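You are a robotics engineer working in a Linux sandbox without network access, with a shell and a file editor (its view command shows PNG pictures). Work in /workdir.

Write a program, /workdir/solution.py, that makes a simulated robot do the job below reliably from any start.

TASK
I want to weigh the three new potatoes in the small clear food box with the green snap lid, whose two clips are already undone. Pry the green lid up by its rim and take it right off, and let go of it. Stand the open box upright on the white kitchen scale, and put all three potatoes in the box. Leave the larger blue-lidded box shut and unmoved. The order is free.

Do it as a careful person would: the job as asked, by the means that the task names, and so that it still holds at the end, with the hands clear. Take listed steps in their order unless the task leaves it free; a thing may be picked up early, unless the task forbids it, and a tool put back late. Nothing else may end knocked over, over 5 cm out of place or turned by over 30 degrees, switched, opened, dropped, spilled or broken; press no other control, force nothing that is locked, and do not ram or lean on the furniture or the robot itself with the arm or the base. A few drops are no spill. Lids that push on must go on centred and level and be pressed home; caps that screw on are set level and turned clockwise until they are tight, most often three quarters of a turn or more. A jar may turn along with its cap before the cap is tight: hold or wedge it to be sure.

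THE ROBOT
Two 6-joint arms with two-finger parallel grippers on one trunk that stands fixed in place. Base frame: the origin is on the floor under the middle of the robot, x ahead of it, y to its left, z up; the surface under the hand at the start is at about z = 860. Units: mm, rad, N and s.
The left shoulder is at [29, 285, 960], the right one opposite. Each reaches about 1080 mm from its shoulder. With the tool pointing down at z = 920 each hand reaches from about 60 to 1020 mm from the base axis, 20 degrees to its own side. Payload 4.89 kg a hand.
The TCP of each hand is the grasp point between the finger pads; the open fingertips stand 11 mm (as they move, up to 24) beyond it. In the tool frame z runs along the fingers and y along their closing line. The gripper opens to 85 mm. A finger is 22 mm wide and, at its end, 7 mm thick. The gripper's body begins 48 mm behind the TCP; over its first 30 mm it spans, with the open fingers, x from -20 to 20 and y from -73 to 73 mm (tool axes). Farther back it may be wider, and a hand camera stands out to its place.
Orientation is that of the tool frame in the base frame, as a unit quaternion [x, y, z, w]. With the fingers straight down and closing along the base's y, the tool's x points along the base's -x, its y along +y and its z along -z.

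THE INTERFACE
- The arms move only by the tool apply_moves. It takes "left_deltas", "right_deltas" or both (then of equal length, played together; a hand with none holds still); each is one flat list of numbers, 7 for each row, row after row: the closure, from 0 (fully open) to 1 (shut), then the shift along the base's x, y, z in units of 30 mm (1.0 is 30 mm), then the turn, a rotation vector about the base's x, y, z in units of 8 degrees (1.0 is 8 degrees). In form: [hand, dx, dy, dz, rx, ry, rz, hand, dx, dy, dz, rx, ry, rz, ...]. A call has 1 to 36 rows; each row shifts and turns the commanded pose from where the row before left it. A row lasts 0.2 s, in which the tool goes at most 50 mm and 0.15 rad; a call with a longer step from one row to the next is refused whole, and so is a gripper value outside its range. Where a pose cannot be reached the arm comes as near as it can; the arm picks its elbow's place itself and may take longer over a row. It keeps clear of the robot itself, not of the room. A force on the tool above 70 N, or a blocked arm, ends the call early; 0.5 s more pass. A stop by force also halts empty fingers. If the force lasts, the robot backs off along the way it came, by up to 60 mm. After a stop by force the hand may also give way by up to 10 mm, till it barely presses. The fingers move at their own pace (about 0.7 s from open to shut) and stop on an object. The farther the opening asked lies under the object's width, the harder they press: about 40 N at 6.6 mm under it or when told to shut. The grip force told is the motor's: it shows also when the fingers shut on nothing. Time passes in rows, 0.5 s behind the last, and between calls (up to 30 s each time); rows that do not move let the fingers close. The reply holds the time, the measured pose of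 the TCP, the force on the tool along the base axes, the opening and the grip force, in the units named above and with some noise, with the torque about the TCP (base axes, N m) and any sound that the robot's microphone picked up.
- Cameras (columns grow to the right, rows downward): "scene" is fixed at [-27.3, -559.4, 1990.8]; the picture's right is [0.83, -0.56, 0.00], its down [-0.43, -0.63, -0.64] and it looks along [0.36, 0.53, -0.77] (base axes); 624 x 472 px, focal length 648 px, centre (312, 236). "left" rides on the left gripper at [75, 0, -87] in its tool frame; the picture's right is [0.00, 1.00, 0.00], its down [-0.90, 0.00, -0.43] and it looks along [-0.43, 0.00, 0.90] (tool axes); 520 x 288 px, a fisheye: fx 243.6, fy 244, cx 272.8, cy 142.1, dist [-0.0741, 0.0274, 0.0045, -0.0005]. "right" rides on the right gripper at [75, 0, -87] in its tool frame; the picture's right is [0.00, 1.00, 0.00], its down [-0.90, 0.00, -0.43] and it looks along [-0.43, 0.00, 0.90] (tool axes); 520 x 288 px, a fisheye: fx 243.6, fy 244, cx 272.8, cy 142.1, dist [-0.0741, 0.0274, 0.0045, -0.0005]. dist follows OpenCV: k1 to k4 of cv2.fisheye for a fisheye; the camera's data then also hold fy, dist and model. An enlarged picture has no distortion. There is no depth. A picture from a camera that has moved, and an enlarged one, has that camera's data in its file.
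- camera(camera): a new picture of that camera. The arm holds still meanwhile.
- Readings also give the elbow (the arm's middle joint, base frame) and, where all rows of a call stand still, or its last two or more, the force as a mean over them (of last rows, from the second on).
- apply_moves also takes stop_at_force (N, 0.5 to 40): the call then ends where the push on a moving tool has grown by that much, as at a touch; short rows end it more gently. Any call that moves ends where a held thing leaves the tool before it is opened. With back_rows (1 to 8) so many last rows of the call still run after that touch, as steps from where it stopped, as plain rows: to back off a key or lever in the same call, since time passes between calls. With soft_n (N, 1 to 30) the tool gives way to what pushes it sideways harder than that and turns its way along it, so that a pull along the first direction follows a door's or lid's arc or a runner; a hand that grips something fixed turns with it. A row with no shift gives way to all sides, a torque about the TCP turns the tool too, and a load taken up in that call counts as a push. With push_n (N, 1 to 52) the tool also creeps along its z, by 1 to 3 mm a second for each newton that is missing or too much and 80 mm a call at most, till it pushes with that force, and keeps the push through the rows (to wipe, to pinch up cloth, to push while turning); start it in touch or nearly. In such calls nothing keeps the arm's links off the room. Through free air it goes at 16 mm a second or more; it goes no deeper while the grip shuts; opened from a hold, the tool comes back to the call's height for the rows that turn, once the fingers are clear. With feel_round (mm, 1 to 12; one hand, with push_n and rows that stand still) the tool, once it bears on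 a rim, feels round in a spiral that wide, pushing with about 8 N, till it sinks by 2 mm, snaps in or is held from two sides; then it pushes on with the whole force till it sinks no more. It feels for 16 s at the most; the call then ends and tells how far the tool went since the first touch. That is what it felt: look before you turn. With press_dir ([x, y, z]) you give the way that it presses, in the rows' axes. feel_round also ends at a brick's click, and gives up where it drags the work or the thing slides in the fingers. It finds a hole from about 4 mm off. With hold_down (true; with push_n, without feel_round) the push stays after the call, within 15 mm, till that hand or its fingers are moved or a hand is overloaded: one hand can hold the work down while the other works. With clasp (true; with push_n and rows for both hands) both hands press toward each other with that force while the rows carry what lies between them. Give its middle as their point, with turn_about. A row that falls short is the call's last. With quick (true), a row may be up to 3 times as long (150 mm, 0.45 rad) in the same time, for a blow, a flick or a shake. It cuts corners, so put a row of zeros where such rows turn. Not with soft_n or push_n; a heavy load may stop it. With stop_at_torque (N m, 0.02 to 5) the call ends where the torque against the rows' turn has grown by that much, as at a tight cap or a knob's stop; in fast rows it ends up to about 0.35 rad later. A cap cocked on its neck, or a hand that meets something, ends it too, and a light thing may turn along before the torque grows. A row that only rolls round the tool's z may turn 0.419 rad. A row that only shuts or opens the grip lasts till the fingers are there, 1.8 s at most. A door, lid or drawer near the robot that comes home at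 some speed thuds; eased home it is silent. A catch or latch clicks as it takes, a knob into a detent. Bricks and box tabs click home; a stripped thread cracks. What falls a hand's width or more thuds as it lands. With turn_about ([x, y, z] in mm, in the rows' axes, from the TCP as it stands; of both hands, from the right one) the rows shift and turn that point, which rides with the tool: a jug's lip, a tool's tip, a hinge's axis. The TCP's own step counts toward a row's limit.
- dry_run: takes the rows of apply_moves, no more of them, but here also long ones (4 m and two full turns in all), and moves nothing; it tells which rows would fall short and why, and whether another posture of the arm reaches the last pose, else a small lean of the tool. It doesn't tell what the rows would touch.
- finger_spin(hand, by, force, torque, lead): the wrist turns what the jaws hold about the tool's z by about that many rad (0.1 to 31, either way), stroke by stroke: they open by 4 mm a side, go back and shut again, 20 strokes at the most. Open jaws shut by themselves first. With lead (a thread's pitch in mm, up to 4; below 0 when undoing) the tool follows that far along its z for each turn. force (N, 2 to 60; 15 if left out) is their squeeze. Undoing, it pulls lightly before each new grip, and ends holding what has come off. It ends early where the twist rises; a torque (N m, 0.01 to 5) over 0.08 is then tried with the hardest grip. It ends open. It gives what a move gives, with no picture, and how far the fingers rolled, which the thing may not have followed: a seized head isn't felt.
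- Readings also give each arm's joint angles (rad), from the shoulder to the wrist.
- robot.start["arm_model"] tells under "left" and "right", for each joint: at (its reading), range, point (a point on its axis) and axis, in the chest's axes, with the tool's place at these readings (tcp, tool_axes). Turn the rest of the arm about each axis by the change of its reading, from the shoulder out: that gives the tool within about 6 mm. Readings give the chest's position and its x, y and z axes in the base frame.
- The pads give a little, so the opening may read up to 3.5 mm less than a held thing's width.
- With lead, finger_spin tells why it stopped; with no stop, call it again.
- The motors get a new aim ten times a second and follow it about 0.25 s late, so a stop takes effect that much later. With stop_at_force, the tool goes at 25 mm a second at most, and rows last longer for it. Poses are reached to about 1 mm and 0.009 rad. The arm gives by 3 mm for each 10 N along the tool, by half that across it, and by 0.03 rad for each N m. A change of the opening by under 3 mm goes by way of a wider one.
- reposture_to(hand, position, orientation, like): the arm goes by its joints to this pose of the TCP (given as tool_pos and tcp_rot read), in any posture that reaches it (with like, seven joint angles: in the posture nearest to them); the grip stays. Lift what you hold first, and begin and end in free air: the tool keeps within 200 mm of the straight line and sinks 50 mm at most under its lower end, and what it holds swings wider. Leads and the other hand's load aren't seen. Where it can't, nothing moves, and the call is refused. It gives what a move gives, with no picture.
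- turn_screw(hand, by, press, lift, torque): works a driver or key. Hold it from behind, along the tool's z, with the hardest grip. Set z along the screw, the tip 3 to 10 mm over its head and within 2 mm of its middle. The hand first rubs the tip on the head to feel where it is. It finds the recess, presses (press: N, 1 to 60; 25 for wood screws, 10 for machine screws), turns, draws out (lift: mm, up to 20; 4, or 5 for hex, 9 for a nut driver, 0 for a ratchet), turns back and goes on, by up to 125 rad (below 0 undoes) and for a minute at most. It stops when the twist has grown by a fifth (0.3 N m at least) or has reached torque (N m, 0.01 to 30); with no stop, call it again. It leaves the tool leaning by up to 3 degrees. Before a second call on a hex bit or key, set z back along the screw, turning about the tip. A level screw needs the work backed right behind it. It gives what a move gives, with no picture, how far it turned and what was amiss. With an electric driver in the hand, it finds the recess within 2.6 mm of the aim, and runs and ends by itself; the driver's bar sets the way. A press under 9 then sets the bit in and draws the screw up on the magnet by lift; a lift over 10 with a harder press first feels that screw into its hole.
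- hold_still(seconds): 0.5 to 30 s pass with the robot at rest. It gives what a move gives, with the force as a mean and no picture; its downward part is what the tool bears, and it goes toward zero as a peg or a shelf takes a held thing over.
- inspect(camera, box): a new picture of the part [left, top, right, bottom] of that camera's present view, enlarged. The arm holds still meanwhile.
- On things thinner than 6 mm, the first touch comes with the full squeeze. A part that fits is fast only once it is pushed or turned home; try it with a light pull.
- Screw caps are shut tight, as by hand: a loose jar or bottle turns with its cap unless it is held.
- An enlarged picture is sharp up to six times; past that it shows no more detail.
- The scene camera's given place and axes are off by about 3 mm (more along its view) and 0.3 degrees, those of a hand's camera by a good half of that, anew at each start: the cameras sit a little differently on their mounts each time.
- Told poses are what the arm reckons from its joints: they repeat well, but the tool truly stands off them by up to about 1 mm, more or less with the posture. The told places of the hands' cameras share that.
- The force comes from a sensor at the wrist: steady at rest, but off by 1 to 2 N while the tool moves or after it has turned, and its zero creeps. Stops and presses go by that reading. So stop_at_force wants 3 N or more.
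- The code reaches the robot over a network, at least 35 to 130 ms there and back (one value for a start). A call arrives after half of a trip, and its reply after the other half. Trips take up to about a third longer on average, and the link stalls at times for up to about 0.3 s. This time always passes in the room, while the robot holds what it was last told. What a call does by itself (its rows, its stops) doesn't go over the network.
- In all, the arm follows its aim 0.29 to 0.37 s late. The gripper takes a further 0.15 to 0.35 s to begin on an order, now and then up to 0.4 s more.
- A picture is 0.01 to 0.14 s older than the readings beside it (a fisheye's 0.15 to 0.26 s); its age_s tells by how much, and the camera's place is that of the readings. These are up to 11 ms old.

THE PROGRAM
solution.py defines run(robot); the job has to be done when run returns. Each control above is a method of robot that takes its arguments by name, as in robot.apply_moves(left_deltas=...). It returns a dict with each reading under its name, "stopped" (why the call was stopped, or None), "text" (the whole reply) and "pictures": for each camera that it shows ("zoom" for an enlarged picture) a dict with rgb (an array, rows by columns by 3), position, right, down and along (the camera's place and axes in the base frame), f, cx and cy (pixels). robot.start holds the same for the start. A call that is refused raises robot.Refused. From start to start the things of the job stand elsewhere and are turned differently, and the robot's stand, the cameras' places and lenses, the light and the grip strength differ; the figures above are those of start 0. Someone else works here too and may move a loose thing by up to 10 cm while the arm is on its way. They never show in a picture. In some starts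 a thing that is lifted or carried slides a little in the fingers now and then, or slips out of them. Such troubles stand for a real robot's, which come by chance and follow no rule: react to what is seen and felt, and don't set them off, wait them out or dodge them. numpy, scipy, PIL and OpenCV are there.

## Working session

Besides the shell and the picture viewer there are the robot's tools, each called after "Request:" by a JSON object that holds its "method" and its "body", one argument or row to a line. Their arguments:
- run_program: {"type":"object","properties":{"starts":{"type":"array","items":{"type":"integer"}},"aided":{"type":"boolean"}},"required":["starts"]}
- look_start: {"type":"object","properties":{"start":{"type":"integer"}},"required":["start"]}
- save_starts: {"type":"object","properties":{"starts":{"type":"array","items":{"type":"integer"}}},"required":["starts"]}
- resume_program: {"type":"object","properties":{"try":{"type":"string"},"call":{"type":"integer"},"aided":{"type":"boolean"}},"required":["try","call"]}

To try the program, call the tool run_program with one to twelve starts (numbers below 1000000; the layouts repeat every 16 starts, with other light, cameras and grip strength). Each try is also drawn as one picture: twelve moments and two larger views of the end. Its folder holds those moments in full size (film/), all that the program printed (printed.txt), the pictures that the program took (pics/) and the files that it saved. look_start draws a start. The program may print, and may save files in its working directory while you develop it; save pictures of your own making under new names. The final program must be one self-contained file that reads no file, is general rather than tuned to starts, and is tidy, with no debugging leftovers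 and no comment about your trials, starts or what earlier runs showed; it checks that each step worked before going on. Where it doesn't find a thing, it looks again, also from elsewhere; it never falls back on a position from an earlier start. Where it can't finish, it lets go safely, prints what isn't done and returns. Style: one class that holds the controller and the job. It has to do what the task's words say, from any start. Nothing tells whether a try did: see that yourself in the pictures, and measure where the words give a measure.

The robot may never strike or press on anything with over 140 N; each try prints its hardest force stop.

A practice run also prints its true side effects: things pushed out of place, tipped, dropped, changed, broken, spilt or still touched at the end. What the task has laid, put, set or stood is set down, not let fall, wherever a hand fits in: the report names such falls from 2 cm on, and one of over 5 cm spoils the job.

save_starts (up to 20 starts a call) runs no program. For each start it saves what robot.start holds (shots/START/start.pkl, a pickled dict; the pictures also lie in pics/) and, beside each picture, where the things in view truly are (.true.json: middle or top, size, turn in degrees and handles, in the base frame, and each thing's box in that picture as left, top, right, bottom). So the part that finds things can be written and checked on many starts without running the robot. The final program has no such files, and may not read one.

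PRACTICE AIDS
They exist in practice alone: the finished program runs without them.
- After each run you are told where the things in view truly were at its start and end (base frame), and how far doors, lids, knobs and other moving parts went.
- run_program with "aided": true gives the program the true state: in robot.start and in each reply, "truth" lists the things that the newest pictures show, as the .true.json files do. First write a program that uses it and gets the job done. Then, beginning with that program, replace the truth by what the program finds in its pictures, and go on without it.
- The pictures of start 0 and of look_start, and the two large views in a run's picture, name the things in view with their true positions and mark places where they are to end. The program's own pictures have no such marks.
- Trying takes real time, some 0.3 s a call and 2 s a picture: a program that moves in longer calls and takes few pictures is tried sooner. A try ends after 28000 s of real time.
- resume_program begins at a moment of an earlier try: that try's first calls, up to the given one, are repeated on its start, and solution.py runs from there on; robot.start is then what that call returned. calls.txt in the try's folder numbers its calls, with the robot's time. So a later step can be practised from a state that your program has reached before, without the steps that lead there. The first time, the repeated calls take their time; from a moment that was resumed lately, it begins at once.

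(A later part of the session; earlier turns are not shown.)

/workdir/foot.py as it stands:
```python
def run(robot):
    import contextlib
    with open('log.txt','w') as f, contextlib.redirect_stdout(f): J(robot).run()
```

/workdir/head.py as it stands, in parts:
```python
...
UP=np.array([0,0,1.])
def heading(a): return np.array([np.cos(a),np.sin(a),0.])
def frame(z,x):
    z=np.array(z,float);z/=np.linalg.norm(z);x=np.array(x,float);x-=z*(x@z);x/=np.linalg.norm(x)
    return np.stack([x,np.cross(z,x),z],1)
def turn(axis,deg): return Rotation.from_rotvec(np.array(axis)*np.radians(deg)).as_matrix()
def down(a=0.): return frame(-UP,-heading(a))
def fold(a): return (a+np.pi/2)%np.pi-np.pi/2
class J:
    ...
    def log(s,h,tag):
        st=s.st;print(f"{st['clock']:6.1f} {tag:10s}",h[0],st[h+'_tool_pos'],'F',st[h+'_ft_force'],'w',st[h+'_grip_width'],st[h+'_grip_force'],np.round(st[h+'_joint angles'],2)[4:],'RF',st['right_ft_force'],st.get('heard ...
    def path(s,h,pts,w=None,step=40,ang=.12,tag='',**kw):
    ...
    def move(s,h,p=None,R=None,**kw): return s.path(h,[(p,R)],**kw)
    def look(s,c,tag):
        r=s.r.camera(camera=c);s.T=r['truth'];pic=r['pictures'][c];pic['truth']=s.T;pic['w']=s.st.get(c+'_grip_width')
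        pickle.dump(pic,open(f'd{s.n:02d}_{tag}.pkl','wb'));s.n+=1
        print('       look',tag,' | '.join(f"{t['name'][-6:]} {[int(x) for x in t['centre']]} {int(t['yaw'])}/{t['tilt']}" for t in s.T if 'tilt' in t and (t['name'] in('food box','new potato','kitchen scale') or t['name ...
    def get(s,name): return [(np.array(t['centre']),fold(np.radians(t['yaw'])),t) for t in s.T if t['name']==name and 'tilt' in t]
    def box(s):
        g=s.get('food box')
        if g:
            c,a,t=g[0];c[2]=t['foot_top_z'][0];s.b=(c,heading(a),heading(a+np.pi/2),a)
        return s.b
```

```bash
cd /workdir; cat > dm.py <<'E'
import sys,pickle,cv2,numpy as np
cols=int(sys.argv[1]);ims=[]
for f in sys.argv[2:]:
    p=pickle.load(open(f,'rb'));i=cv2.resize(np.ascontiguousarray(np.asarray(p['rgb'])[:,:,::-1]),(520,288))
    cv2.putText(i,f.replace('runs/','')[:-4],(3,12),0,.45,(0,0,255),1);ims.append(i)
while len(ims)%cols: ims.append(np.zeros_like(ims[0]))
cv2.imwrite('/tmp/m.png',np.vstack([np.hstack(ims[k:k+cols]) for k in range(0,len(ims),cols)]))
E
python3 dm.py 3 runs/014_start3/d*.pkl
```

```text
(no output)
```

View /tmp/m.png

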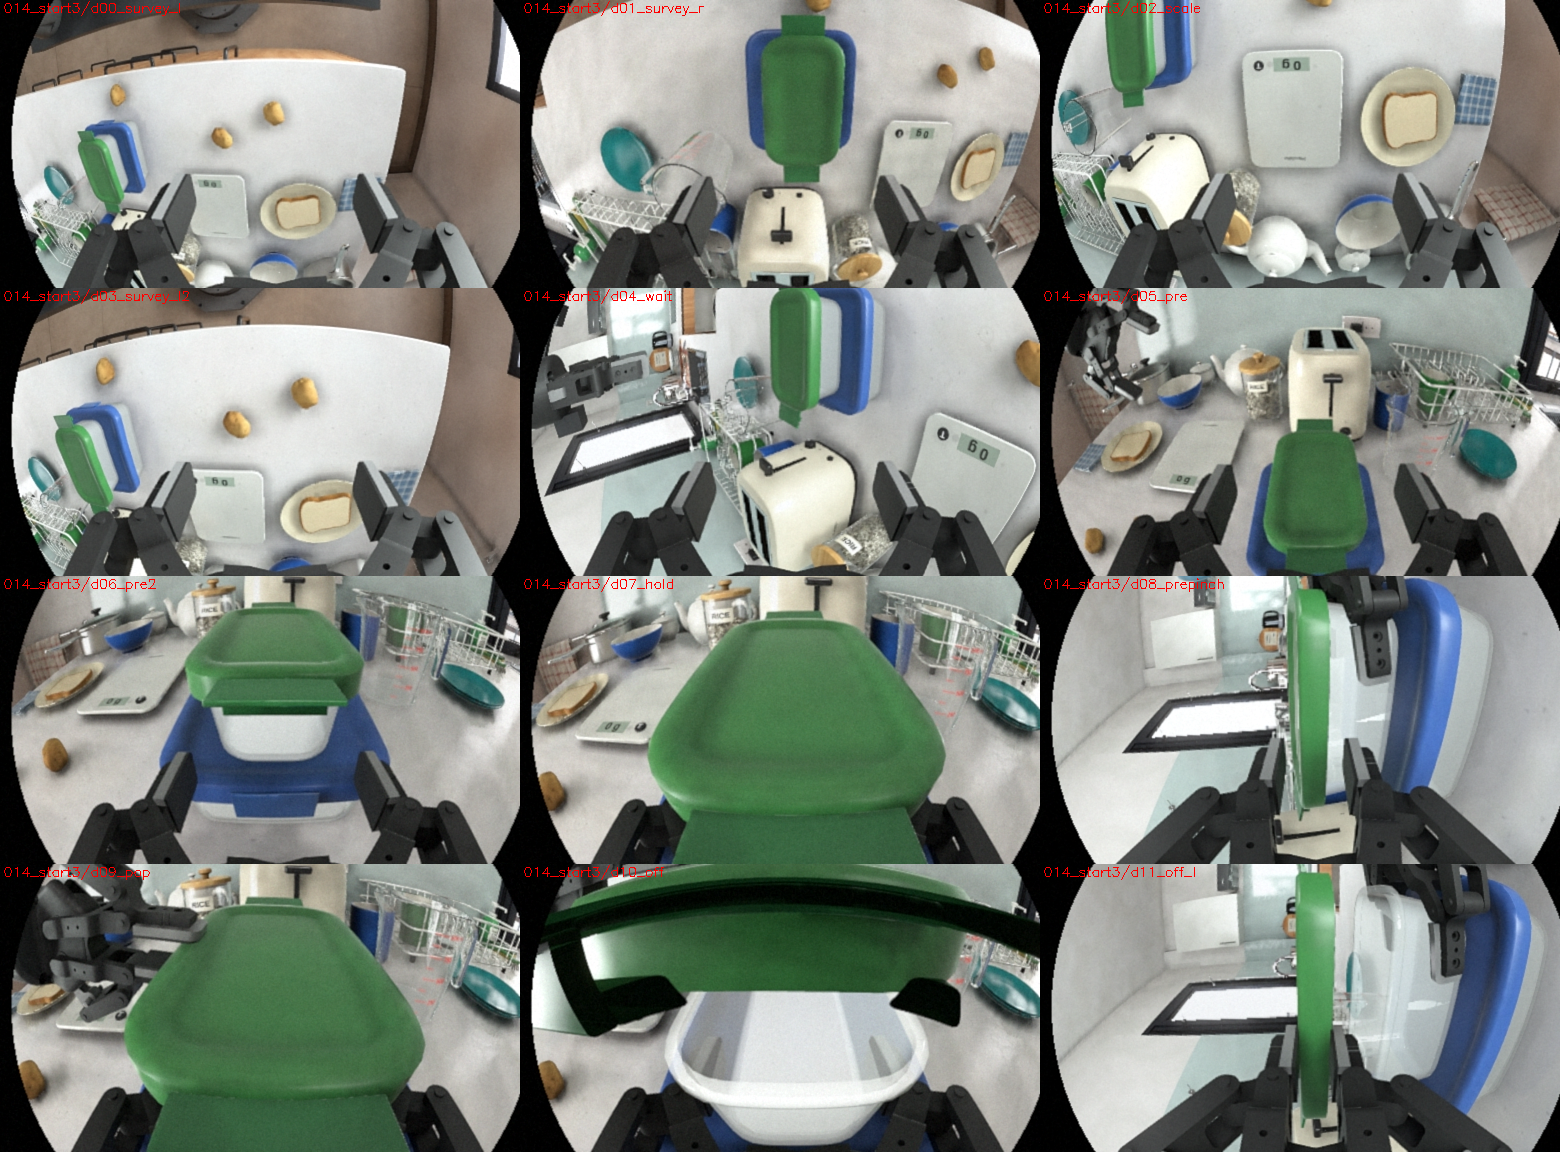

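```bash
cd /workdir; cat > e12.py <<'E'
    def repo(s,h,p,R,like):
        s.st=s.r.reposture_to(hand=h,position=p.tolist(),orientation=Rotation.from_matrix(R).as_quat().tolist(),like=like);s.aim[h]=(p,R);s.log(h,'repo');q=s.st[h+'_joint angles'];print(q)
        assert np.sin(q[1]+q[3]-q[4])>0
    def run(s):
        def side(pitch): return frame(-v*np.cos(np.radians(pitch))-UP*np.sin(np.radians(pitch)),-u)
        def pinch(o,pitch,depth=8):
            R=side(pitch);return o+R[:,2]*(depth-24)+R[:,1]*8.7*np.sign(R[2,1]),R
        c,u,v,a=s.box()
        s.move('left',[c[0]-100,c[1]+380,1200],down());s.look('left','survey_l')
        pots=[p for p,_,_ in s.get('new potato')]
        s.move('right',c+[-10,-10,200],down());s.look('right','survey_r');c,u,v,a=s.box()
        pots+=[p for p,_,_ in s.get('new potato')]
        s.move('left',[c[0]+110,c[1]+280,1150],down());s.look('left','scale')
        pan=np.array([t for t in s.T if t['name']=='kitchen scale pan'][0]['top'])
        RH=frame(u*np.cos(.19)-UP*np.sin(.19),UP);pre=c-u*105+UP*170
        s.repo('right',pre,RH,[.9,-.1,0,2.1,0,-2.4,.3])
        s.look('right','pre');c,u,v,a=s.box()
        s.move('right',c-u*105+UP*22,RH,step=30);s.look('right','pre2');c,u,v,a=s.box()
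        assert not s.move('right',c-u*40+UP*21.5,RH,stop_at_force=8,tag='insert');s.move('right',w=0,tag='hold');s.look('right','hold')
        c,u,v,a=s.box()
        o=c+v*49+UP*51+u*5
        s.move('left',c+v*200+UP*200+u*40,side(35))
        s.repo('left',*pinch(o+v*25+UP*110,0),[.2,.3,0,1.9,.5,0,-1.57])
        s.move('left',*pinch(o+v*25+UP*4,10),w=32);s.look('left','prepinch')
        s.move('left',*pinch(o,10),step=5);s.move('left',w=0,tag='pinch');assert s.st['left_grip_width']>10
        s.path('left',[pinch(o+UP*4.5,13)],step=2,tag='pop');s.look('right','pop')
        s.path('left',[pinch(o+UP*3.5,-6.5)],ang=.06);s.path('left',[pinch(o+UP*3.5+v*9,-6.5)],step=3,tag='slide')
        assert not s.path('left',[pinch(o+UP*dz+v*dv,p) for dz,dv,p in((20,11,-6.5),(22,20,0))],step=5,tag='off');s.look('right','off');s.look('left','off_l')
        assert not s.path('left',[pinch(o+UP*dz+v*dv+u*du,0) for dz,dv,du in((24,20,30),(100,20,30))],step=20,tag='up');s.look('right','up')
        best=None
        for y in range(200,560,10):
            for x in range(-110,-50,10):
                q=np.array([pan[0]-188+x,pan[1]-245+y]);d=60
                for p in pots:
                    e=turn(UP,30)[:2,:2]@(p[:2]-q)
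                    d=min(d,np.linalg.norm(np.maximum(np.abs(e)-[100,49],0))-25,np.linalg.norm(np.maximum(np.abs(e-[0,100])-[22,60],0))-15)
                sc=min(d,35)-y*.01
                if best is None or sc>best[0]:best=(sc,q)
        print('spot',best);o=o+UP*100+v*120+u*30;u,v=heading(-.52),heading(np.pi/2-.52)
        s.repo('left',*pinch(o,0),[0,.3,0,1.8,.5,.5,-1.57]);assert s.st['left_grip_width']>10
        o=np.r_[best[1],860+23]+u*5+v*49
        assert not s.move('left',*pinch(o+UP*130,15),step=30,tag='carry');s.look('left','carry_l')
        assert not s.move('left',*pinch(o+UP*25,27),step=25,tag='lowlid');s.look('left','low_l')
        s.move('left',*pinch(o,27),step=4,stop_at_force=6,tag='laylid');s.look('left','lay_l')
        s.move('left',w=26);s.look('left','open');s.path('left',[pinch(o+v*18+UP*2,27)],step=4);s.look('left','out');s.path('left',[pinch(o+v*25+UP*150,33)])
        s.move('left',[c[0]-110,c[1]+330,1160],down(),w=85);s.look('left','laid')
        c,u,v,a=s.box()
        s.move('right',w=85);s.move('right',c-u*105+UP*22,step=10);s.look('right','released');s.path('right',[(c-u*105+UP*170,None)]);s.look('right','released2');s.path('right',[([380,-480,1200],None)],tag='park');print(s.st['right_joint angles'])
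        s.move('left',c+UP*170+u*10,down(a));s.look('left','box');c,u,v,a=s.box()
        R=turn(u,-4)@down(a)
        s.move('left',c+v*42+UP*100,R,w=35);s.look('left','box2');c,u,v,a=s.box()
        assert not s.move('left',c+v*42+UP*62,R,stop_at_force=6);s.move('left',w=0,tag='boxgrip')
        assert not s.move('left',c+v*42+UP*85,R,step=10,tag='boxlift');s.look('left','boxlift')
        u,v=heading(0),heading(np.pi/2);R=turn(u,-5)@down()
        assert not s.move('left',pan+v*42+UP*131,R,step=25,tag='boxcarry');s.look('left','boxcarry')
        pan=np.array([t for t in s.T if t['name']=='kitchen scale pan'][0]['top'])
        s.move('left',pan+v*42+UP*78,R,step=20);s.move('left',pan+v*42+UP*58,R,step=2,stop_at_force=4,tag='boxset')
        s.move('left',w=30);s.move('left',pan+v*42+UP*130);s.move('left',pan+UP*170-u*10,down(),w=85);s.look('left','onscale')
        for k in range(5):
            c,u,v,a=s.box()
            s.move('left',[pan[0]-290,pan[1]+20,1200],down(),w=85);s.look('left','pots')
            P=s.get('new potato');ps=[p for p in P if np.linalg.norm(p[0][:2]-c[:2])>80]
            if not ps: break
            p,b,_=min(ps,key=lambda p:p[0][1]);n=3-len(ps)
            s.move('left',p+UP*200,down(b),w=66)
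            for hgt in(110,50):
                s.move('left',p+UP*hgt,down(b),w=66);s.look('left',f'pot{hgt}')
                p,b2,_=min(s.get('new potato') or [(p,b,0)],key=lambda q:np.linalg.norm(q[0]-p));b+=fold(b2-b)
            s.move('left',p+UP*50,down(b));p[2]=890
            s.move('left',p,down(b),stop_at_force=8,tag='potdown');s.move('left',w=0,tag='potgrip');w=s.st['left_grip_width']
            if s.move('left',p+UP*110,step=25,tag='potlift'): s.look('left','lost');continue
            s.look('left','potheld')
            if s.move('left',c+UP*125,down(a),step=30,tag='potcarry'): s.look('left','lost');continue
            s.look('left','overbox');c,u,v,a=s.box()
            sg=[1,-1,0][n];R=turn(u,0)@turn(v,-16*sg)@down(a-np.pi/2);q=c+u*34*sg+UP*21
            s.move('left',q-R[:,2]*13+UP*70,R,step=30,tag='potturn');s.look('left','turned')
            s.move('left',q-R[:,2]*13,R,step=5,stop_at_force=5,tag='potset');s.look('left','set')
            s.move('left',w=w+7);s.move('left',q+UP*100-u*20*sg,step=15)
            s.move('left',c+UP*170-u*10,down(),w=85);s.look('left','inbox')
E
cat head.py e12.py foot.py > solution.py
```

```text
(no output)
```

Request:
{"method": "run_program", "body": {
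  "starts": [5],
  "aided": true
}}

```text
start 5: the program crashed; ended at 61 s after 48 calls; force stops 0; side effects: none; picture: runs/019_start5/film.png
truly, at the start (base frame, mm): food box middle [400.0, -150.0, 954.0], turned -180.0 degrees; kitchen scale pan top [588.0, 95.0, 878.0], turned -90.0 degrees; new potato middle [408.0, 250.0, 877.0], turned 40.0 degrees; new potato middle [313.0, 269.0, 877.0], turned -134.0 degrees; new potato middle [299.0, 131.0, 876.0], turned -158.0 degrees; lid middle [400.0, -150.0, 983.0], turned -180.0 degrees; green-lidded food box clip middle [302.0, -150.0, 989.0], turned to 100.0 degrees (shut 0.0, open 100.0); green-lidded food box clip middle [498.0, -150.0, 989.0], turned to 100.0 degrees (shut 0.0, open 100.0); lid middle [400.0, -150.0, 919.0], turned -180.0 degrees; sandwich box clip middle [305.0, -150.0, 912.0], turned to 0.0 degrees (shut 0.0, open 100.0); sandwich box clip middle [495.0, -150.0, 912.0], turned to 0.0 degrees (shut 0.0, open 100.0); sandwich box middle [400.0, -150.0, 890.0], turned -180.0 degrees; kitchen scale tare button middle [484.0, 40.0, 879.0], slid to -0.0 (shut 0.0, open 2.0); kitchen scale middle [570.0, 95.0, 869.0], turned -90.0 degrees; slice of bread middle [580.0, 316.0, 873.0]; bread plate middle [580.0, 315.0, 870.0], turned 180.0 degrees
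truly, at the end (base frame, mm): food box middle [401.0, -149.0, 954.0], turned 180.0 degrees; kitchen scale pan top [588.0, 95.0, 878.0], turned -90.0 degrees; new potato middle [408.0, 250.0, 877.0], turned 40.0 degrees; food box top [401.0, -149.0, 928.0], turned 180.0 degrees; new potato middle [313.0, 269.0, 877.0], turned -134.0 degrees; new potato middle [299.0, 131.0, 876.0], turned -158.0 degrees; lid middle [400.0, -150.0, 919.0], turned 180.0 degrees; sandwich box clip middle [305.0, -150.0, 912.0], turned to 0.0 degrees (shut 0.0, open 100.0); measuring jug middle [535.0, -345.0, 932.0], turned -90.0 degrees; sandwich box middle [400.0, -150.0, 890.0], turned 180.0 degrees; sandwich box clip middle [495.0, -150.0, 912.0], turned to 0.0 degrees (shut 0.0, open 100.0); green-lidded food box clip middle [395.0, 352.0, 874.0], turned to 99.6 degrees (shut 0.0, open 100.0); lid middle [310.0, 401.0, 868.0], turned 150.0 degrees; kitchen scale tare button middle [484.0, 40.0, 879.0], slid to -0.0 (shut 0.0, open 2.0); toaster browning dial middle [602.0, -210.0, 898.0], turned to 100.0 degrees (shut 0.0, open 250.0); green-lidded food box clip middle [226.0, 451.0, 874.0], turned to 99.6 degrees (shut 0.0, open 100.0)
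truly, parts that move: green-lidded food box clip turns from 0 (shut) to 100 (open) degrees: 100 at the start, 100 to 100 on the way, 100 at the end; green-lidded food box clip turns from 0 (shut) to 100 (open) degrees: 100 at the start, 100 to 100 on the way, 100 at the end; sandwich box clip turns from 0 (shut) to 100 (open) degrees: 0 at the start, 0 to 0 on the way, 0 at the end; sandwich box clip turns from 0 (shut) to 100 (open) degrees: 0 at the start, 0 to 0 on the way, 0 at the end; kitchen scale tare button slides from 0 (shut) to 2 (open) mm: -0 at the start, -0 to -0 on the way, -0 at the end; toaster browning dial turns from 0 (shut) to 250 (open) degrees: 100 at the start, 100 to 100 on the way, 100 at the end; toaster lever slides from 0 (shut) to 76 (open) mm: -0 at the start, -0 to -0 on the way, -0 at the end; green-lidded food box clip turns from 0 (shut) to 100 (open) degrees: 100 at the start, 99.9 to 100 on the way, 99.9 at the end
Traceback (most recent call last):
  File "solution.py", line 124, in run
    with open('log.txt','w') as f, contextlib.redirect_stdout(f): J(robot).run()
                                                                  ~~~~~~~~~~~~^^
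  File "solution.py", line 90, in run
    s.move('right',w=85);s.move('right',c-u*105+UP*22,step=10);s.look('right','released');s.path('right',[(c-u*105+UP*170,None)]);s.look('right','released2');s.path('right',[([380,-480,1200],None)],tag='park');print(s.st['right_joint angles'])
                                                                                                                                                              ~~~~~~^^^^^^^^^^^^^^^^^^^^^^^^^^^^^^^^^^^^^^^^^^^^^
  File "solution.py", line 30, in path
    if np.linalg.norm(s.pose(h)[0]-s.aim[h][0])>9: print(s.st['text']);raise RuntimeError('short')
                                                                       ^^^^^^^^^^^^^^^^^^^^^^^^^^^
RuntimeError: short
```

```bash
cd /workdir; sed 's/ |  scale[^|]*//; s/RF \[[^]]*\]//; s/potato/p/g' runs/019_start5/log.txt | cut -c1-200
```

```text
   1.5            l [300.2, 229.9, 1200.2] F [0.3, -0.8, -0.2] w 85.3 0.1 [1.29 1.57 0.22]   
       look survey_l od box [400, -150, 954] -180/0 | p [408, 250, 877] 40/0 | p [313, 269, 877] -134/0 | p [299, 131, 876] -158/0 | lid [400, -150, 983] -180/0
   3.1            r [389.2, -160.3, 1124.0] F [-0.1, 0.1, 0.4] w 85.3 0.1 [1.59 1.57 0.34]   
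       look survey_r od box [400, -150, 954] -180/0 | p [408, 250, 877] 40/0 | p [313, 269, 877] -134/0 | p [299, 131, 876] -158/0 | lid [400, -150, 983] -180/0
   5.2            l [510.4, 128.8, 1149.8] F [0.2, -0.5, 0.3] w 85.3 0.0 [1.55 1.57 0.32]   
       look scale od box [400, -150, 954] -180/0 | p [408, 250, 877] 40/0 | p [313, 269, 877] -134/0 | p [299, 131, 876] -158/0 | lid [400, -150, 983] -180/0
  10.9 repo       r [295.0, -150.0, 1093.8] F [-2.1, -0.7, 2.3] w 85.3 0.0 [-0.   -2.6   0.32]   
[1.061, -0.223, 0.0, 2.166, -0.002, -2.602, 0.321]
       look pre od box [400, -150, 954] -180/0 | p [408, 250, 877] 40/0 | p [313, 269, 877] -134/0 | p [299, 131, 876] -158/0 | lid [400, -150, 983] -180/0
  12.7            r [295.1, -150.1, 946.1] F [-2.4, -0.8, 2.6] w 85.3 0.0 [ 0.51 -2.61  0.32]   
       look pre2 od box [400, -150, 954] -180/0 | p [408, 250, 877] 40/0 | p [313, 269, 877] -134/0 | p [299, 131, 876] -158/0 | lid [400, -150, 983] -180/0
  16.2 insert     r [360.2, -150.1, 945.7] F [-0.3, 0.1, -0.3] w 85.3 0.1 [ 0.58 -2.39  0.2 ]   
  18.1 hold       r [359.9, -150.1, 945.8] F [-0.2, -0.1, -0.6] w 77.7 26.1 [ 0.58 -2.39  0.2 ]   
       look hold od box [401, -148, 954] 180/0 | p [408, 250, 877] 40/0 | p [313, 269, 877] -134/0 | p [299, 131, 876] -158/0 | lid [401, -148, 983] 180/0
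  20.5            l [441.5, 51.0, 1125.0] F [3.0, -0.7, 2.9] w 85.3 0.1 [2.04 0.62 0.16]   
  23.4 repo       l [406.1, -58.1, 1093.7] F [4.4, -1.2, 3.8] w 85.3 0.0 [ 0.51 -0.27 -1.56]   
[0.272, 0.124, 0.0, 1.948, 0.51, -0.271, -1.559]
  24.7            l [405.6, -60.2, 990.4] F [3.9, -0.5, 3.6] w 31.9 0.1 [ 0.1  -0.33 -2.11]   
       look prepinch od box [401, -148, 954] 180/0 | p [408, 250, 877] 40/0 | p [313, 269, 877] -134/0 | p [299, 131, 876] -158/0 | lid [401, -148, 983] 180/0
  26.7            l [406.3, -85.1, 986.1] F [4.4, -0.7, 3.2] w 31.9 0.1 [ 0.17 -0.38 -2.03]   
  28.0 pinch      l [406.3, -85.1, 986.6] F [3.6, -0.7, 5.3] w 18.0 26.0 [ 0.18 -0.38 -2.02]   
  29.4 pop        l [406.2, -85.1, 991.3] F [4.7, -1.0, 3.7] w 18.0 25.4 [ 0.02 -0.41 -2.13]  pop 
       look pop od box [401, -149, 954] 180/0 | p [408, 250, 877] 40/0 | p [313, 269, 877] -134/0 | p [299, 131, 876] -158/0 | lid [401, -148, 985] 180/3
  31.5            l [406.2, -82.4, 984.8] F [5.5, -2.3, 1.3] w 17.1 25.9 [ 1.24 -0.35 -1.26]   
  32.8 slide      l [406.0, -73.3, 985.0] F [4.6, -1.6, 3.4] w 17.1 26.3 [ 1.27 -0.33 -1.24]   
  34.7 off        l [406.2, -63.2, 1005.4] F [4.3, -1.2, 3.0] w 17.1 25.8 [ 0.76 -0.28 -1.56]   
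       look off od box [401, -148, 954] 180/0 | p [408, 250, 877] 40/0 | p [313, 269, 877] -134/0 | p [299, 131, 876] -158/0 | lid [401, -127, 1008] 180/4
       look off_l od box [401, -148, 954] 180/0 | p [408, 250, 877] 40/0 | p [313, 269, 877] -134/0 | p [299, 131, 876] -158/0 | lid [401, -127, 1008] 180/4
  36.9 up         l [435.8, -63.5, 1083.1] F [4.2, -1.2, 3.2] w 17.1 26.1 [ 0.52 -0.26 -1.57]   
       look up od box [401, -148, 954] 180/0 | p [408, 250, 877] 40/0 | p [313, 269, 877] -134/0 | p [299, 131, 876] -158/0 | lid [430, -128, 1086] 180/3
spot (29.5, array([310., 400.]))
  38.8 repo       l [443.8, 35.0, 1084.0] F [3.8, -0.6, 2.9] w 16.8 25.8 [ 0.45  0.44 -1.57]   
[0.08, 0.391, 0.0, 1.627, 0.447, 0.436, -1.566]
  42.5 carry      l [345.1, 451.9, 1025.4] F [2.7, -1.3, 1.8] w 16.8 26.0 [ 0.78  1.35 -1.51]   
       look carry_l od box [401, -148, 954] 180/0 | p [408, 250, 877] 40/0 | p [313, 269, 877] -134/0 | p [299, 131, 876] -158/0 | lid [309, 401, 1011] 150/12
  44.3 lowlid     l [343.7, 449.8, 922.3] F [1.9, -0.4, 2.0] w 16.8 25.6 [ 1.2   1.36 -1.46]   
       look low_l od box [401, -148, 954] 180/0 | p [408, 250, 877] 40/0 | p [313, 269, 877] -134/0 | p [299, 131, 876] -158/0 | lid [310, 402, 895] 150/24
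  46.0 laylid     l [343.5, 449.8, 914.0] F [0.4, -0.6, -1.1] w 17.1 25.8 [ 1.22  1.36 -1.46]   stopped in row 4 (left hand): the force on the tool changed by as much
       look lay_l od box [401, -148, 954] 180/0 | p [408, 250, 877] 40/0 | p [313, 269, 877] -134/0 | p [299, 131, 876] -158/0 | lid [310, 401, 888] 150/23
  47.8            l [343.5, 449.7, 914.2] F [1.0, -0.6, -0.5] w 26.1 0.5 [ 1.22  1.36 -1.46]   
       look open od box [401, -148, 954] 180/0 | p [408, 250, 877] 40/0 | p [313, 269, 877] -134/0 | p [299, 131, 876] -158/0 | lid [311, 402, 885] 150/21
  49.9            l [352.4, 464.5, 901.0] F [0.0, -0.5, 0.3] w 26.1 0.2 [ 1.24  1.37 -1.47]   
       look out od box [401, -148, 954] 180/0 | p [408, 250, 877] 40/0 | p [313, 269, 877] -134/0 | p [299, 131, 876] -158/0 | lid [310, 401, 868] 150/0
  51.5            l [354.8, 468.9, 1049.7] F [0.2, -0.3, -0.9] w 26.1 0.0 [ 0.91  1.38 -1.44]   
  54.3            l [291.2, 182.2, 1159.9] F [-1.7, -0.2, -3.0] w 84.7 0.1 [1.42 1.58 0.39]   
       look laid od box [401, -149, 954] 180/0 | p [408, 250, 877] 40/0 | p [313, 269, 877] -134/0 | p [299, 131, 876] -158/0
  55.6            r [359.9, -150.2, 945.7] F [0.4, 0.0, -0.2] w 85.3 0.1 [ 0.58 -2.39  0.21]   
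  57.7            r [296.5, -149.2, 946.9] F [0.5, -0.3, -0.5] w 85.3 0.0 [ 0.5  -2.6   0.32]   
       look released od box [401, -149, 954] 180/0 | p [408, 250, 877] 40/0 | p [313, 269, 877] -134/0 | p [299, 131, 876] -158/0 | lid [310, 401, 868] 150/0
  59.3            r [296.4, -149.3, 1094.8] F [0.2, 0.0, -0.6] w 85.3 0.1 [-0.01 -2.6   0.33]   
       look released2 od box [401, -149, 954] 180/0 | p [408, 250, 877] 40/0 | p [313, 269, 877] -134/0 | p [299, 131, 876] -158/0 | lid [310, 401, 868] 150/0
  61.2 park       r [332.1, -291.3, 1140.4] F [0.0, 0.1, -0.2] w 85.3 0.1 [-0.41 -1.42 -0.03]   
clock: 61.2
left_tool_pos: [291.1, 182.3, 1160.0]
left_tcp_rot: [0.003, 1.0, 0.002, 0.001]
left_ft_force: [-1.6, -0.3, -3.0]
left_wrist_torque: [-0.04, -0.24, -0.04]
left_grip_width: 84.7
left_grip_force: 0.0
left_joint angles: [0.387, -0.447, 0.0, 1.868, 1.421, 1.574, 0.382]
left_elbow: [-112.9, 483.0, 1342.9]
right_tool_pos: [332.1, -291.3, 1140.4]
right_tcp_rot: [0.771, -0.001, 0.637, 0.003]
right_ft_force: [0.0, 0.1, -0.2]
right_wrist_torque: [-0.01, -0.04, 0.0]
right_grip_width: 85.3
right_grip_force: 0.1
right_joint angles: [-0.159, -0.97, 0.0, 2.325, -0.407, -1.422, -0.031]
right_elbow: [-285.0, -358.0, 1200.0]
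right hand out of reach, approached as far as the arm can: row 4 (row 4: the arm can't take that pose from this posture; short by 6.0 mm and 0.0 rad)
right joints allow a turn about the tool's z of: [3.142, -2.967]
chest position: [-0.1, 0.1, 960.0]
chest axes: [[1.0, -0.0001, 0.0], [0.0001, 1.0, -0.0002], [0.0, 0.0002, 1.0]]
```

```bash
cd /workdir; python3 - <<'E'
s=open('e12.py').read()
s=s.replace("s.path('right',[([380,-480,1200],None)],tag='park')","s.repo('right',c+[-10,-40,260],down(),[.3,-.2,0,1.8,1.5,1.57,.3],False);s.look('right','box_r');s.path('right',[([400,-520,1250],None)],tag='park')")
s=s.replace("def repo(s,h,p,R,like):","def repo(s,h,p,R,like,up=True):").replace("assert np.sin(q[1]","assert not up or np.sin(q[1]")
open('e12.py','w').write(s)
E
cat head.py e12.py foot.py > solution.py; cat > lg.sh <<'E'
sed 's/ |  scale/ | S/; s/RF \[[^]]*\]//; s/potato/p/g; s/, /,/g; s/  */ /g' runs/$1/log.txt | cut -c1-190
E
```

```text
(no output)
```

Request:
{"method": "run_program", "body": {
  "starts": [5],
  "aided": true
}}

```text
start 5: the program ran to its end; ended at 185 s after 134 calls; force stops 0; side effects: none; picture: runs/020_start5/film.png
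truly, at the start (base frame, mm): food box middle [400.0, -150.0, 954.0], turned -180.0 degrees; kitchen scale pan top [588.0, 95.0, 878.0], turned -90.0 degrees; new potato middle [408.0, 250.0, 877.0], turned 40.0 degrees; new potato middle [313.0, 269.0, 877.0], turned -134.0 degrees; new potato middle [299.0, 131.0, 876.0], turned -158.0 degrees; lid middle [400.0, -150.0, 983.0], turned -180.0 degrees; green-lidded food box clip middle [302.0, -150.0, 989.0], turned to 100.0 degrees (shut 0.0, open 100.0); green-lidded food box clip middle [498.0, -150.0, 989.0], turned to 100.0 degrees (shut 0.0, open 100.0); lid middle [400.0, -150.0, 919.0], turned -180.0 degrees; sandwich box clip middle [305.0, -150.0, 912.0], turned to 0.0 degrees (shut 0.0, open 100.0); sandwich box clip middle [495.0, -150.0, 912.0], turned to 0.0 degrees (shut 0.0, open 100.0); sandwich box middle [400.0, -150.0, 890.0], turned -180.0 degrees; kitchen scale tare button middle [484.0, 40.0, 879.0], slid to -0.0 (shut 0.0, open 2.0); kitchen scale middle [570.0, 95.0, 869.0], turned -90.0 degrees; slice of bread middle [580.0, 316.0, 873.0]; bread plate middle [580.0, 315.0, 870.0], turned 180.0 degrees
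truly, at the end (base frame, mm): food box middle [592.0, 97.0, 908.0], turned -180.0 degrees; kitchen scale pan top [588.0, 95.0, 878.0], turned -90.0 degrees; new potato middle [547.0, 95.0, 899.0], turned -88.0 degrees; food box top [592.0, 97.0, 882.0], turned -180.0 degrees; new potato middle [584.0, 89.0, 899.0], turned 104.0 degrees; new potato middle [633.0, 99.0, 898.0], turned 89.0 degrees; kitchen scale tare button middle [484.0, 40.0, 879.0], slid to -0.0 (shut 0.0, open 2.0); sandwich box clip middle [305.0, -150.0, 912.0], turned to 0.0 degrees (shut 0.0, open 100.0); measuring jug middle [535.0, -345.0, 932.0], turned -90.0 degrees; lid middle [400.0, -150.0, 919.0], turned -180.0 degrees; small plate middle [547.0, -550.0, 876.0], turned -160.0 degrees; small plate middle [548.0, -550.0, 870.0], turned 180.0 degrees; green-lidded food box clip middle [394.0, 350.0, 874.0], turned to 99.6 degrees (shut 0.0, open 100.0); sandwich box middle [400.0, -150.0, 890.0], turned -180.0 degrees; kitchen scale middle [570.0, 95.0, 869.0], turned -90.0 degrees; lid middle [309.0, 399.0, 868.0], turned 150.0 degrees
truly, parts that move: green-lidded food box clip turns from 0 (shut) to 100 (open) degrees: 100 at the start, 100 to 100 on the way, 100 at the end; green-lidded food box clip turns from 0 (shut) to 100 (open) degrees: 100 at the start, 100 to 100 on the way, 100 at the end; sandwich box clip turns from 0 (shut) to 100 (open) degrees: 0 at the start, 0 to 0 on the way, 0 at the end; sandwich box clip turns from 0 (shut) to 100 (open) degrees: 0 at the start, 0 to 0 on the way, 0 at the end; kitchen scale tare button slides from 0 (shut) to 2 (open) mm: -0 at the start, -0 to -0 on the way, -0 at the end; toaster browning dial turns from 0 (shut) to 250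 (open) degrees: 100 at the start, 100 to 100 on the way, 100 at the end; toaster lever slides from 0 (shut) to 76 (open) mm: -0 at the start, -0 to -0 on the way, -0 at the end; green-lidded food box clip turns from 0 (shut) to 100 (open) degrees: 100 at the start, 99.9 to 100 on the way, 99.9 at the end
```

```bash
cd /workdir; sh lg.sh 020_start5 | tail -n +54
```

```text
 look box_r od box [401,-148,954] -180/0 | p [408,250,877] 40/0 | p [313,269,877] -134/0 | p [299,131,876] -158/0 | lid [309,399,868] 150/0
 68.3 park r [399.6,-520.4,1249.7] F [1.9,1.3,-1.9] w 85.3 0.2 [ 1.23 1.57 -0.68] 
[-0.679,-0.339,0.0,1.569,1.227,1.566,-0.677]
 71.0 l [411.5,-148.0,1093.5] F [-1.5,0.5,-2.7] w 85.3 0.0 [1.6 1.58 0.82] 
 look box od box [401,-148,954] -180/0 | p [408,250,877] 40/0 | p [313,269,877] -134/0 | p [299,131,876] -158/0
 73.0 l [401.3,-106.0,1024.4] F [-1.9,0.4,-2.7] w 34.8 0.0 [1.88 1.53 0.76] 
 look box2 od box [401,-148,954] -180/0 | p [408,250,877] 40/0 | p [313,269,877] -134/0 | p [299,131,876] -158/0 | S [570,95,869] -90/0
 75.3 l [401.8,-105.8,986.4] F [0.6,-0.3,0.6] w 34.8 0.1 [1.97 1.53 0.76] 
 76.8 boxgrip l [401.7,-106.1,987.4] F [-0.3,-1.1,2.7] w 7.2 25.7 [1.98 1.52 0.76] 
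 78.2 boxlift l [401.6,-105.6,1009.6] F [-0.1,-0.2,-0.9] w 7.2 26.0 [1.92 1.53 0.76] 
 look boxlift od box [401,-146,975] -180/3 | p [408,250,877] 40/0 | p [313,269,877] -134/0 | p [299,131,876] -158/0 | S [570,95,869] -90/0
 81.6 boxcarry l [589.1,137.1,1009.1] F [-0.6,-0.9,-1.0] w 7.2 25.9 [1.91 1.5 0.24] 
 look boxcarry od box [588,96,976] -180/2 | p [408,250,877] 40/0 | p [313,269,877] -134/0 | p [299,131,876] -158/0 | S [570,95,869] -90/0
 83.0 l [589.0,136.9,956.4] F [-0.3,-0.6,-1.0] w 7.2 26.1 [2.04 1.5 0.24] 
 85.6 boxset l [588.9,137.6,942.1] F [0.1,0.6,-0.2] w 7.2 25.8 [2.08 1.49 0.23] stopped in row 10 (left hand): the force on the tool changed by as muc
 87.1 l [589.0,137.5,942.2] F [-0.4,0.5,0.4] w 29.9 0.1 [2.07 1.5 0.24] 
 88.2 l [587.8,137.1,1008.9] F [0.3,0.6,-0.5] w 29.9 0.0 [1.91 1.5 0.24] 
 89.9 l [578.2,94.6,1048.3] F [0.1,0.7,-0.2] w 84.7 0.1 [1.76 1.57 0.34] 
 look onscale od box [588,96,908] 180/0 | p [408,250,877] 40/0 | p [313,269,877] -134/0 | p [299,131,876] -158/0 | S [570,95,869] -90/0
 92.3 l [298.2,114.5,1200.5] F [0.6,0.5,-0.6] w 84.7 0.0 [1.38 1.57 0.56] 
 look pots od box [588,96,908] 180/0 | p [408,250,877] 40/0 | p [313,269,877] -134/0 | p [299,131,876] -158/0 | S [570,95,869] -90/0 | lid [309,399,868] 150/0
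 94.0 l [298.9,131.2,1076.0] F [1.3,0.5,0.2] w 66.1 0.0 [1.67 1.57 0.9 ] 
 95.3 l [298.9,130.3,986.4] F [0.6,0.4,0.7] w 66.1 0.2 [1.93 1.57 0.9 ] 
 look pot110 od box [588,96,908] 180/0 | p [408,250,877] 40/0 | p [313,269,877] -134/0 | p [299,131,876] -158/0 | lid [309,399,868] 150/0 | S [570,95,869] -90/0
 96.5 l [298.3,131.0,926.2] F [0.7,0.3,0.5] w 66.1 0.1 [2.12 1.57 0.9 ] 
 look pot50 od box [588,96,908] 180/0 | p [408,250,877] 40/0 | p [313,269,877] -134/0 | p [299,131,876] -158/0 | lid [309,399,868] 150/0 | S [570,95,869] -90/0
 97.6 l [298.4,131.0,926.4] F [1.4,-0.1,0.3] w 66.1 0.1 [2.12 1.57 0.9 ] 
 99.8 potdown l [298.8,131.0,890.5] F [-0.9,0.7,0.8] w 66.1 0.0 [2.25 1.57 0.9 ] 
 101.1 potgrip l [298.8,130.9,890.4] F [-0.7,0.9,1.1] w 38.0 26.1 [2.25 1.57 0.9 ] 
 102.8 potlift l [298.5,130.2,1000.2] F [-0.8,0.6,-0.9] w 38.0 25.9 [1.89 1.57 0.9 ] 
 look potheld od box [588,96,908] 180/0 | p [408,250,877] 40/0 | p [313,269,877] -134/0 | p [299,130,986] -160/2 | lid [309,399,868] 150/0 | S [570,95,869] -90/0
 105.6 potcarry l [588.2,95.5,1003.5] F [-2.0,0.1,-0.7] w 38.0 25.8 [1.87 1.58 0.34] 
 look overbox od box [588,96,908] 180/0 | p [408,250,877] 40/0 | p [313,269,877] -134/0 | p [588,96,989] 178/2 | S [570,95,869] -90/0
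 109.3 potturn l [618.6,95.4,982.6] F [-5.6,-0.1,-3.5] w 38.0 26.0 [ 2.31 1.67 -1.22] 
 look turned od box [588,96,908] 180/0 | p [408,250,877] 40/0 | p [313,269,877] -134/0 | p [623,96,969] 88/18 | S [570,95,869] -90/0
 113.2 potset l [618.7,95.4,913.7] F [0.8,0.0,1.3] w 38.0 26.0 [ 2.48 1.67 -1.23] stopped in row 14 (left hand): the force on the tool changed by as muc
 look set od box [588,96,908] 180/0 | p [408,250,877] 40/0 | p [313,269,877] -134/0 | p [623,95,900] 88/18 | S [570,95,869] -90/0
 114.7 l [618.7,95.4,913.7] F [0.6,-0.1,0.5] w 45.5 0.1 [ 2.48 1.67 -1.23] 
 116.6 l [601.7,95.9,998.5] F [0.6,0.1,0.2] w 45.5 0.2 [ 2.28 1.67 -1.22] 
 120.1 l [578.0,96.4,1047.7] F [4.7,1.2,3.7] w 85.3 0.0 [1.78 1.57 0.34] 
 look inbox od box [588,96,908] 180/0 | p [408,250,877] 40/0 | p [313,269,877] -134/0 | p [627,96,898] 86/0 | S [570,95,869] -90/0
 122.5 l [297.4,115.6,1199.9] F [4.5,0.4,3.0] w 85.3 0.1 [1.38 1.57 0.56] 
 look pots od box [588,96,908] 180/0 | p [408,250,877] 40/0 | p [313,269,877] -134/0 | p [627,96,898] 86/0 | S [570,95,869] -90/0 | lid [309,399,868] 150/0
 124.6 l [407.3,250.5,1077.0] F [5.6,-0.2,3.4] w 66.4 0.1 [1.69 1.56 0.79] 
 125.9 l [408.0,250.5,986.9] F [5.9,0.5,4.6] w 66.4 0.1 [1.94 1.57 0.79] 
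 look pot110 od box [588,96,908] 180/0 | p [408,250,877] 40/0 | p [313,269,877] -134/0 | p [627,96,898] 86/0 | lid [309,399,868] 150/0 | S [570,95,869] -90/0
 127.3 l [408.2,250.0,926.6] F [5.7,0.3,3.6] w 66.4 0.1 [2.14 1.57 0.79] 
 look pot50 od box [588,96,908] 180/0 | p [408,250,877] 40/0 | p [313,269,877] -134/0 | p [627,96,898] 86/0 | lid [309,399,868] 150/0 | S [570,95,869] -90/0
 128.3 l [408.0,250.0,926.8] F [6.1,0.8,4.2] w 66.4 0.0 [2.14 1.57 0.79] 
 130.5 potdown l [407.5,250.3,889.6] F [0.0,0.1,-0.2] w 66.4 0.1 [2.27 1.57 0.79] 
 132.6 potgrip l [407.6,250.3,889.8] F [0.2,0.4,-0.3] w 39.7 25.7 [2.27 1.57 0.8 ] 
 134.3 potlift l [407.8,250.2,999.6] F [0.3,-0.7,-0.9] w 39.7 25.3 [1.91 1.57 0.8 ] 
 look potheld od box [588,96,908] 180/0 | p [408,250,987] 41/1 | p [313,269,877] -134/0 | p [627,96,898] 86/0 | lid [309,399,868] 150/0 | S [570,95,869] -90/0
 136.7 potcarry l [587.9,96.9,1002.4] F [-2.5,-0.7,-1.5] w 39.7 25.5 [1.88 1.57 0.33] 
 look overbox od box [588,96,908] 180/0 | p [588,97,989] 1/1 | p [313,269,877] -134/0 | p [627,96,898] 86/0 | S [570,95,869] -90/0
 140.4 potturn l [557.3,96.4,982.2] F [-4.5,-0.6,-2.6] w 39.7 25.5 [ 1.59 1.49 -1.26] 
 look turned od box [588,96,908] 180/0 | p [554,97,970] -89/15 | p [313,269,877] -134/0 | p [627,96,898] 86/0 | S [570,95,869] -90/0
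 144.3 potset l [557.3,96.4,913.3] F [0.5,0.2,0.5] w 39.7 25.6 [ 1.75 1.49 -1.26] stopped in row 14 (left hand): the force on the tool changed by as muc
 look set od box [588,96,908] 180/0 | p [554,97,901] -89/15 | p [313,269,877] -134/0 | p [627,96,898] 86/0 | S [570,95,869] -90/0
 146.2 l [557.3,96.4,913.3] F [0.2,-0.2,-0.1] w 46.7 0.0 [ 1.75 1.49 -1.26] 
 148.1 l [573.9,95.7,998.9] F [0.0,-0.1,-0.7] w 46.7 0.0 [ 1.53 1.49 -1.27] 
 151.6 l [578.1,96.3,1047.4] F [2.9,0.2,0.4] w 84.7 0.1 [1.78 1.57 0.34] 
 look inbox od box [588,96,908] 180/0 | p [549,95,899] -87/0 | p [313,269,877] -134/0 | p [627,96,898] 86/0 | S [570,95,869] -90/0
 154.0 l [297.8,115.1,1199.4] F [2.6,-1.6,0.3] w 84.7 0.1 [1.39 1.58 0.56] 
 look pots od box [588,96,908] 180/0 | p [549,95,899] -87/0 | p [313,269,877] -134/0 | p [627,96,898] 86/0 | S [570,95,869] -90/0 | lid [309,399,868] 150/0
 156.3 l [312.5,269.4,1076.9] F [4.0,-0.3,1.9] w 66.1 0.0 [1.57 1.57 0.87] 
 157.6 l [312.4,268.9,986.9] F [4.1,-0.6,2.4] w 66.1 0.1 [1.82 1.58 0.87] 
 look pot110 od box [588,96,908] 180/0 | p [549,95,899] -87/0 | p [313,269,877] -134/0 | p [627,96,898] 86/0 | lid [309,399,868] 150/0 | S [570,95,869] -90/0
 158.8 l [312.7,269.3,927.2] F [4.7,-0.5,2.1] w 66.1 0.0 [2.03 1.58 0.87] 
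 look pot50 od box [588,96,908] 180/0 | p [549,95,899] -87/0 | p [313,269,877] -134/0 | p [627,96,898] 86/0 | lid [309,399,868] 150/0 | S [570,95,869] -90/0
 159.9 l [312.7,269.3,927.1] F [4.4,-0.7,1.9] w 66.1 0.1 [2.03 1.57 0.87] 
 162.1 potdown l [311.9,268.7,889.5] F [0.0,-0.1,0.2] w 66.1 0.1 [2.18 1.58 0.87] 
 163.6 potgrip l [312.7,269.2,889.6] F [-0.6,0.4,0.6] w 39.7 26.0 [2.18 1.57 0.87] 
 165.3 potlift l [312.7,269.6,1000.3] F [0.0,0.0,-0.6] w 39.7 25.8 [1.78 1.57 0.87] 
 look potheld od box [588,96,908] 180/0 | p [549,95,899] -87/0 | p [313,270,987] -134/1 | p [627,96,898] 86/0 | lid [309,399,868] 150/0 | S [570,95,869] -90/0
 168.5 potcarry l [588.1,96.3,1002.7] F [-1.9,0.6,-0.9] w 39.1 26.0 [1.89 1.57 0.33] 
 look overbox od box [588,96,908] 180/0 | p [549,95,899] -87/0 | p [589,97,991] -177/4 | p [627,96,898] 86/0 | S [570,95,869] -90/0
 172.1 potturn l [588.1,96.5,982.0] F [-5.8,-0.1,-3.6] w 39.1 25.9 [ 1.92 1.57 -1.24] 
 look turned od box [588,96,908] 180/0 | p [549,95,899] -87/0 | p [588,96,970] 93/4 | p [627,96,898] 86/0 | S [570,95,869] -90/0
 175.5 potset l [588.9,96.1,928.6] F [0.7,0.1,1.4] w 39.1 26.1 [ 2.05 1.57 -1.24] stopped in row 13 (left hand): the force on the tool changed by as muc
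 look set od box [592,97,908] -180/0 | p [552,95,899] -87/0 | p [589,96,916] 93/4 | p [633,99,898] 89/0 | S [570,95,869] -90/0
 177.0 l [587.4,96.4,928.6] F [0.7,-0.4,0.4] w 46.7 0.2 [ 2.05 1.57 -1.24] 
 178.7 l [586.7,96.7,999.6] F [0.6,-0.3,0.1] w 46.7 0.0 [ 1.88 1.57 -1.24] 
 182.2 l [576.8,96.3,1048.6] F [4.0,0.3,1.6] w 85.3 0.0 [1.78 1.58 0.34] 
 look inbox od box [592,97,908] -180/0 | p [547,95,899] -88/0 | p [584,89,899] 104/0 | p [633,99,898] 89/0 | S [570,95,869] -90/0
 184.7 l [296.3,116.1,1200.3] F [4.6,-0.6,1.7] w 85.3 0.1 [1.38 1.58 0.55] 
 look pots od box [592,97,908] -180/0 | p [547,95,899] -88/0 | p [584,89,899] 104/0 | p [633,99,898] 89/0 | S [570,95,869] -90/0 | lid [309,399,868] 150/0
```

```bash
cd /workdir; cd runs/020_start5; ls d*.pkl | tr '\n' ' '; cd ../..; R=runs/020_start5; python3 dm.py 3 $R/d*_{carry_l,out,laid,released2,box_r,box,box2,boxlift,boxcarry,onscale}.pkl $R/d2[5-9]*.pkl $R/d3[01]*.pkl $R/d47*
```

```text
d00_survey_l.pkl d01_survey_r.pkl d02_scale.pkl d03_pre.pkl d04_pre2.pkl d05_hold.pkl d06_prepinch.pkl d07_pop.pkl d08_off.pkl d09_off_l.pkl d10_up.pkl d11_carry_l.pkl d12_low_l.pkl d13_lay_l.pkl d14_open.pkl d15_out.pkl d16_laid.pkl d17_released.pkl d18_released2.pkl d19_box_r.pkl d20_box.pkl d21_box2.pkl d22_boxlift.pkl d23_boxcarry.pkl d24_onscale.pkl d25_pots.pkl d26_pot110.pkl d27_pot50.pkl d28_potheld.pkl d29_overbox.pkl d30_turned.pkl d31_set.pkl d32_inbox.pkl d33_pots.pkl d34_pot110.pkl d35_pot50.pkl d36_potheld.pkl d37_overbox.pkl d38_turned.pkl d39_set.pkl d40_inbox.pkl d41_pots.pkl d42_pot110.pkl d43_pot50.pkl d44_potheld.pkl d45_overbox.pkl d46_turned.pkl d47_set.pkl d48_inbox.pkl d49_pots.pkl 
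```

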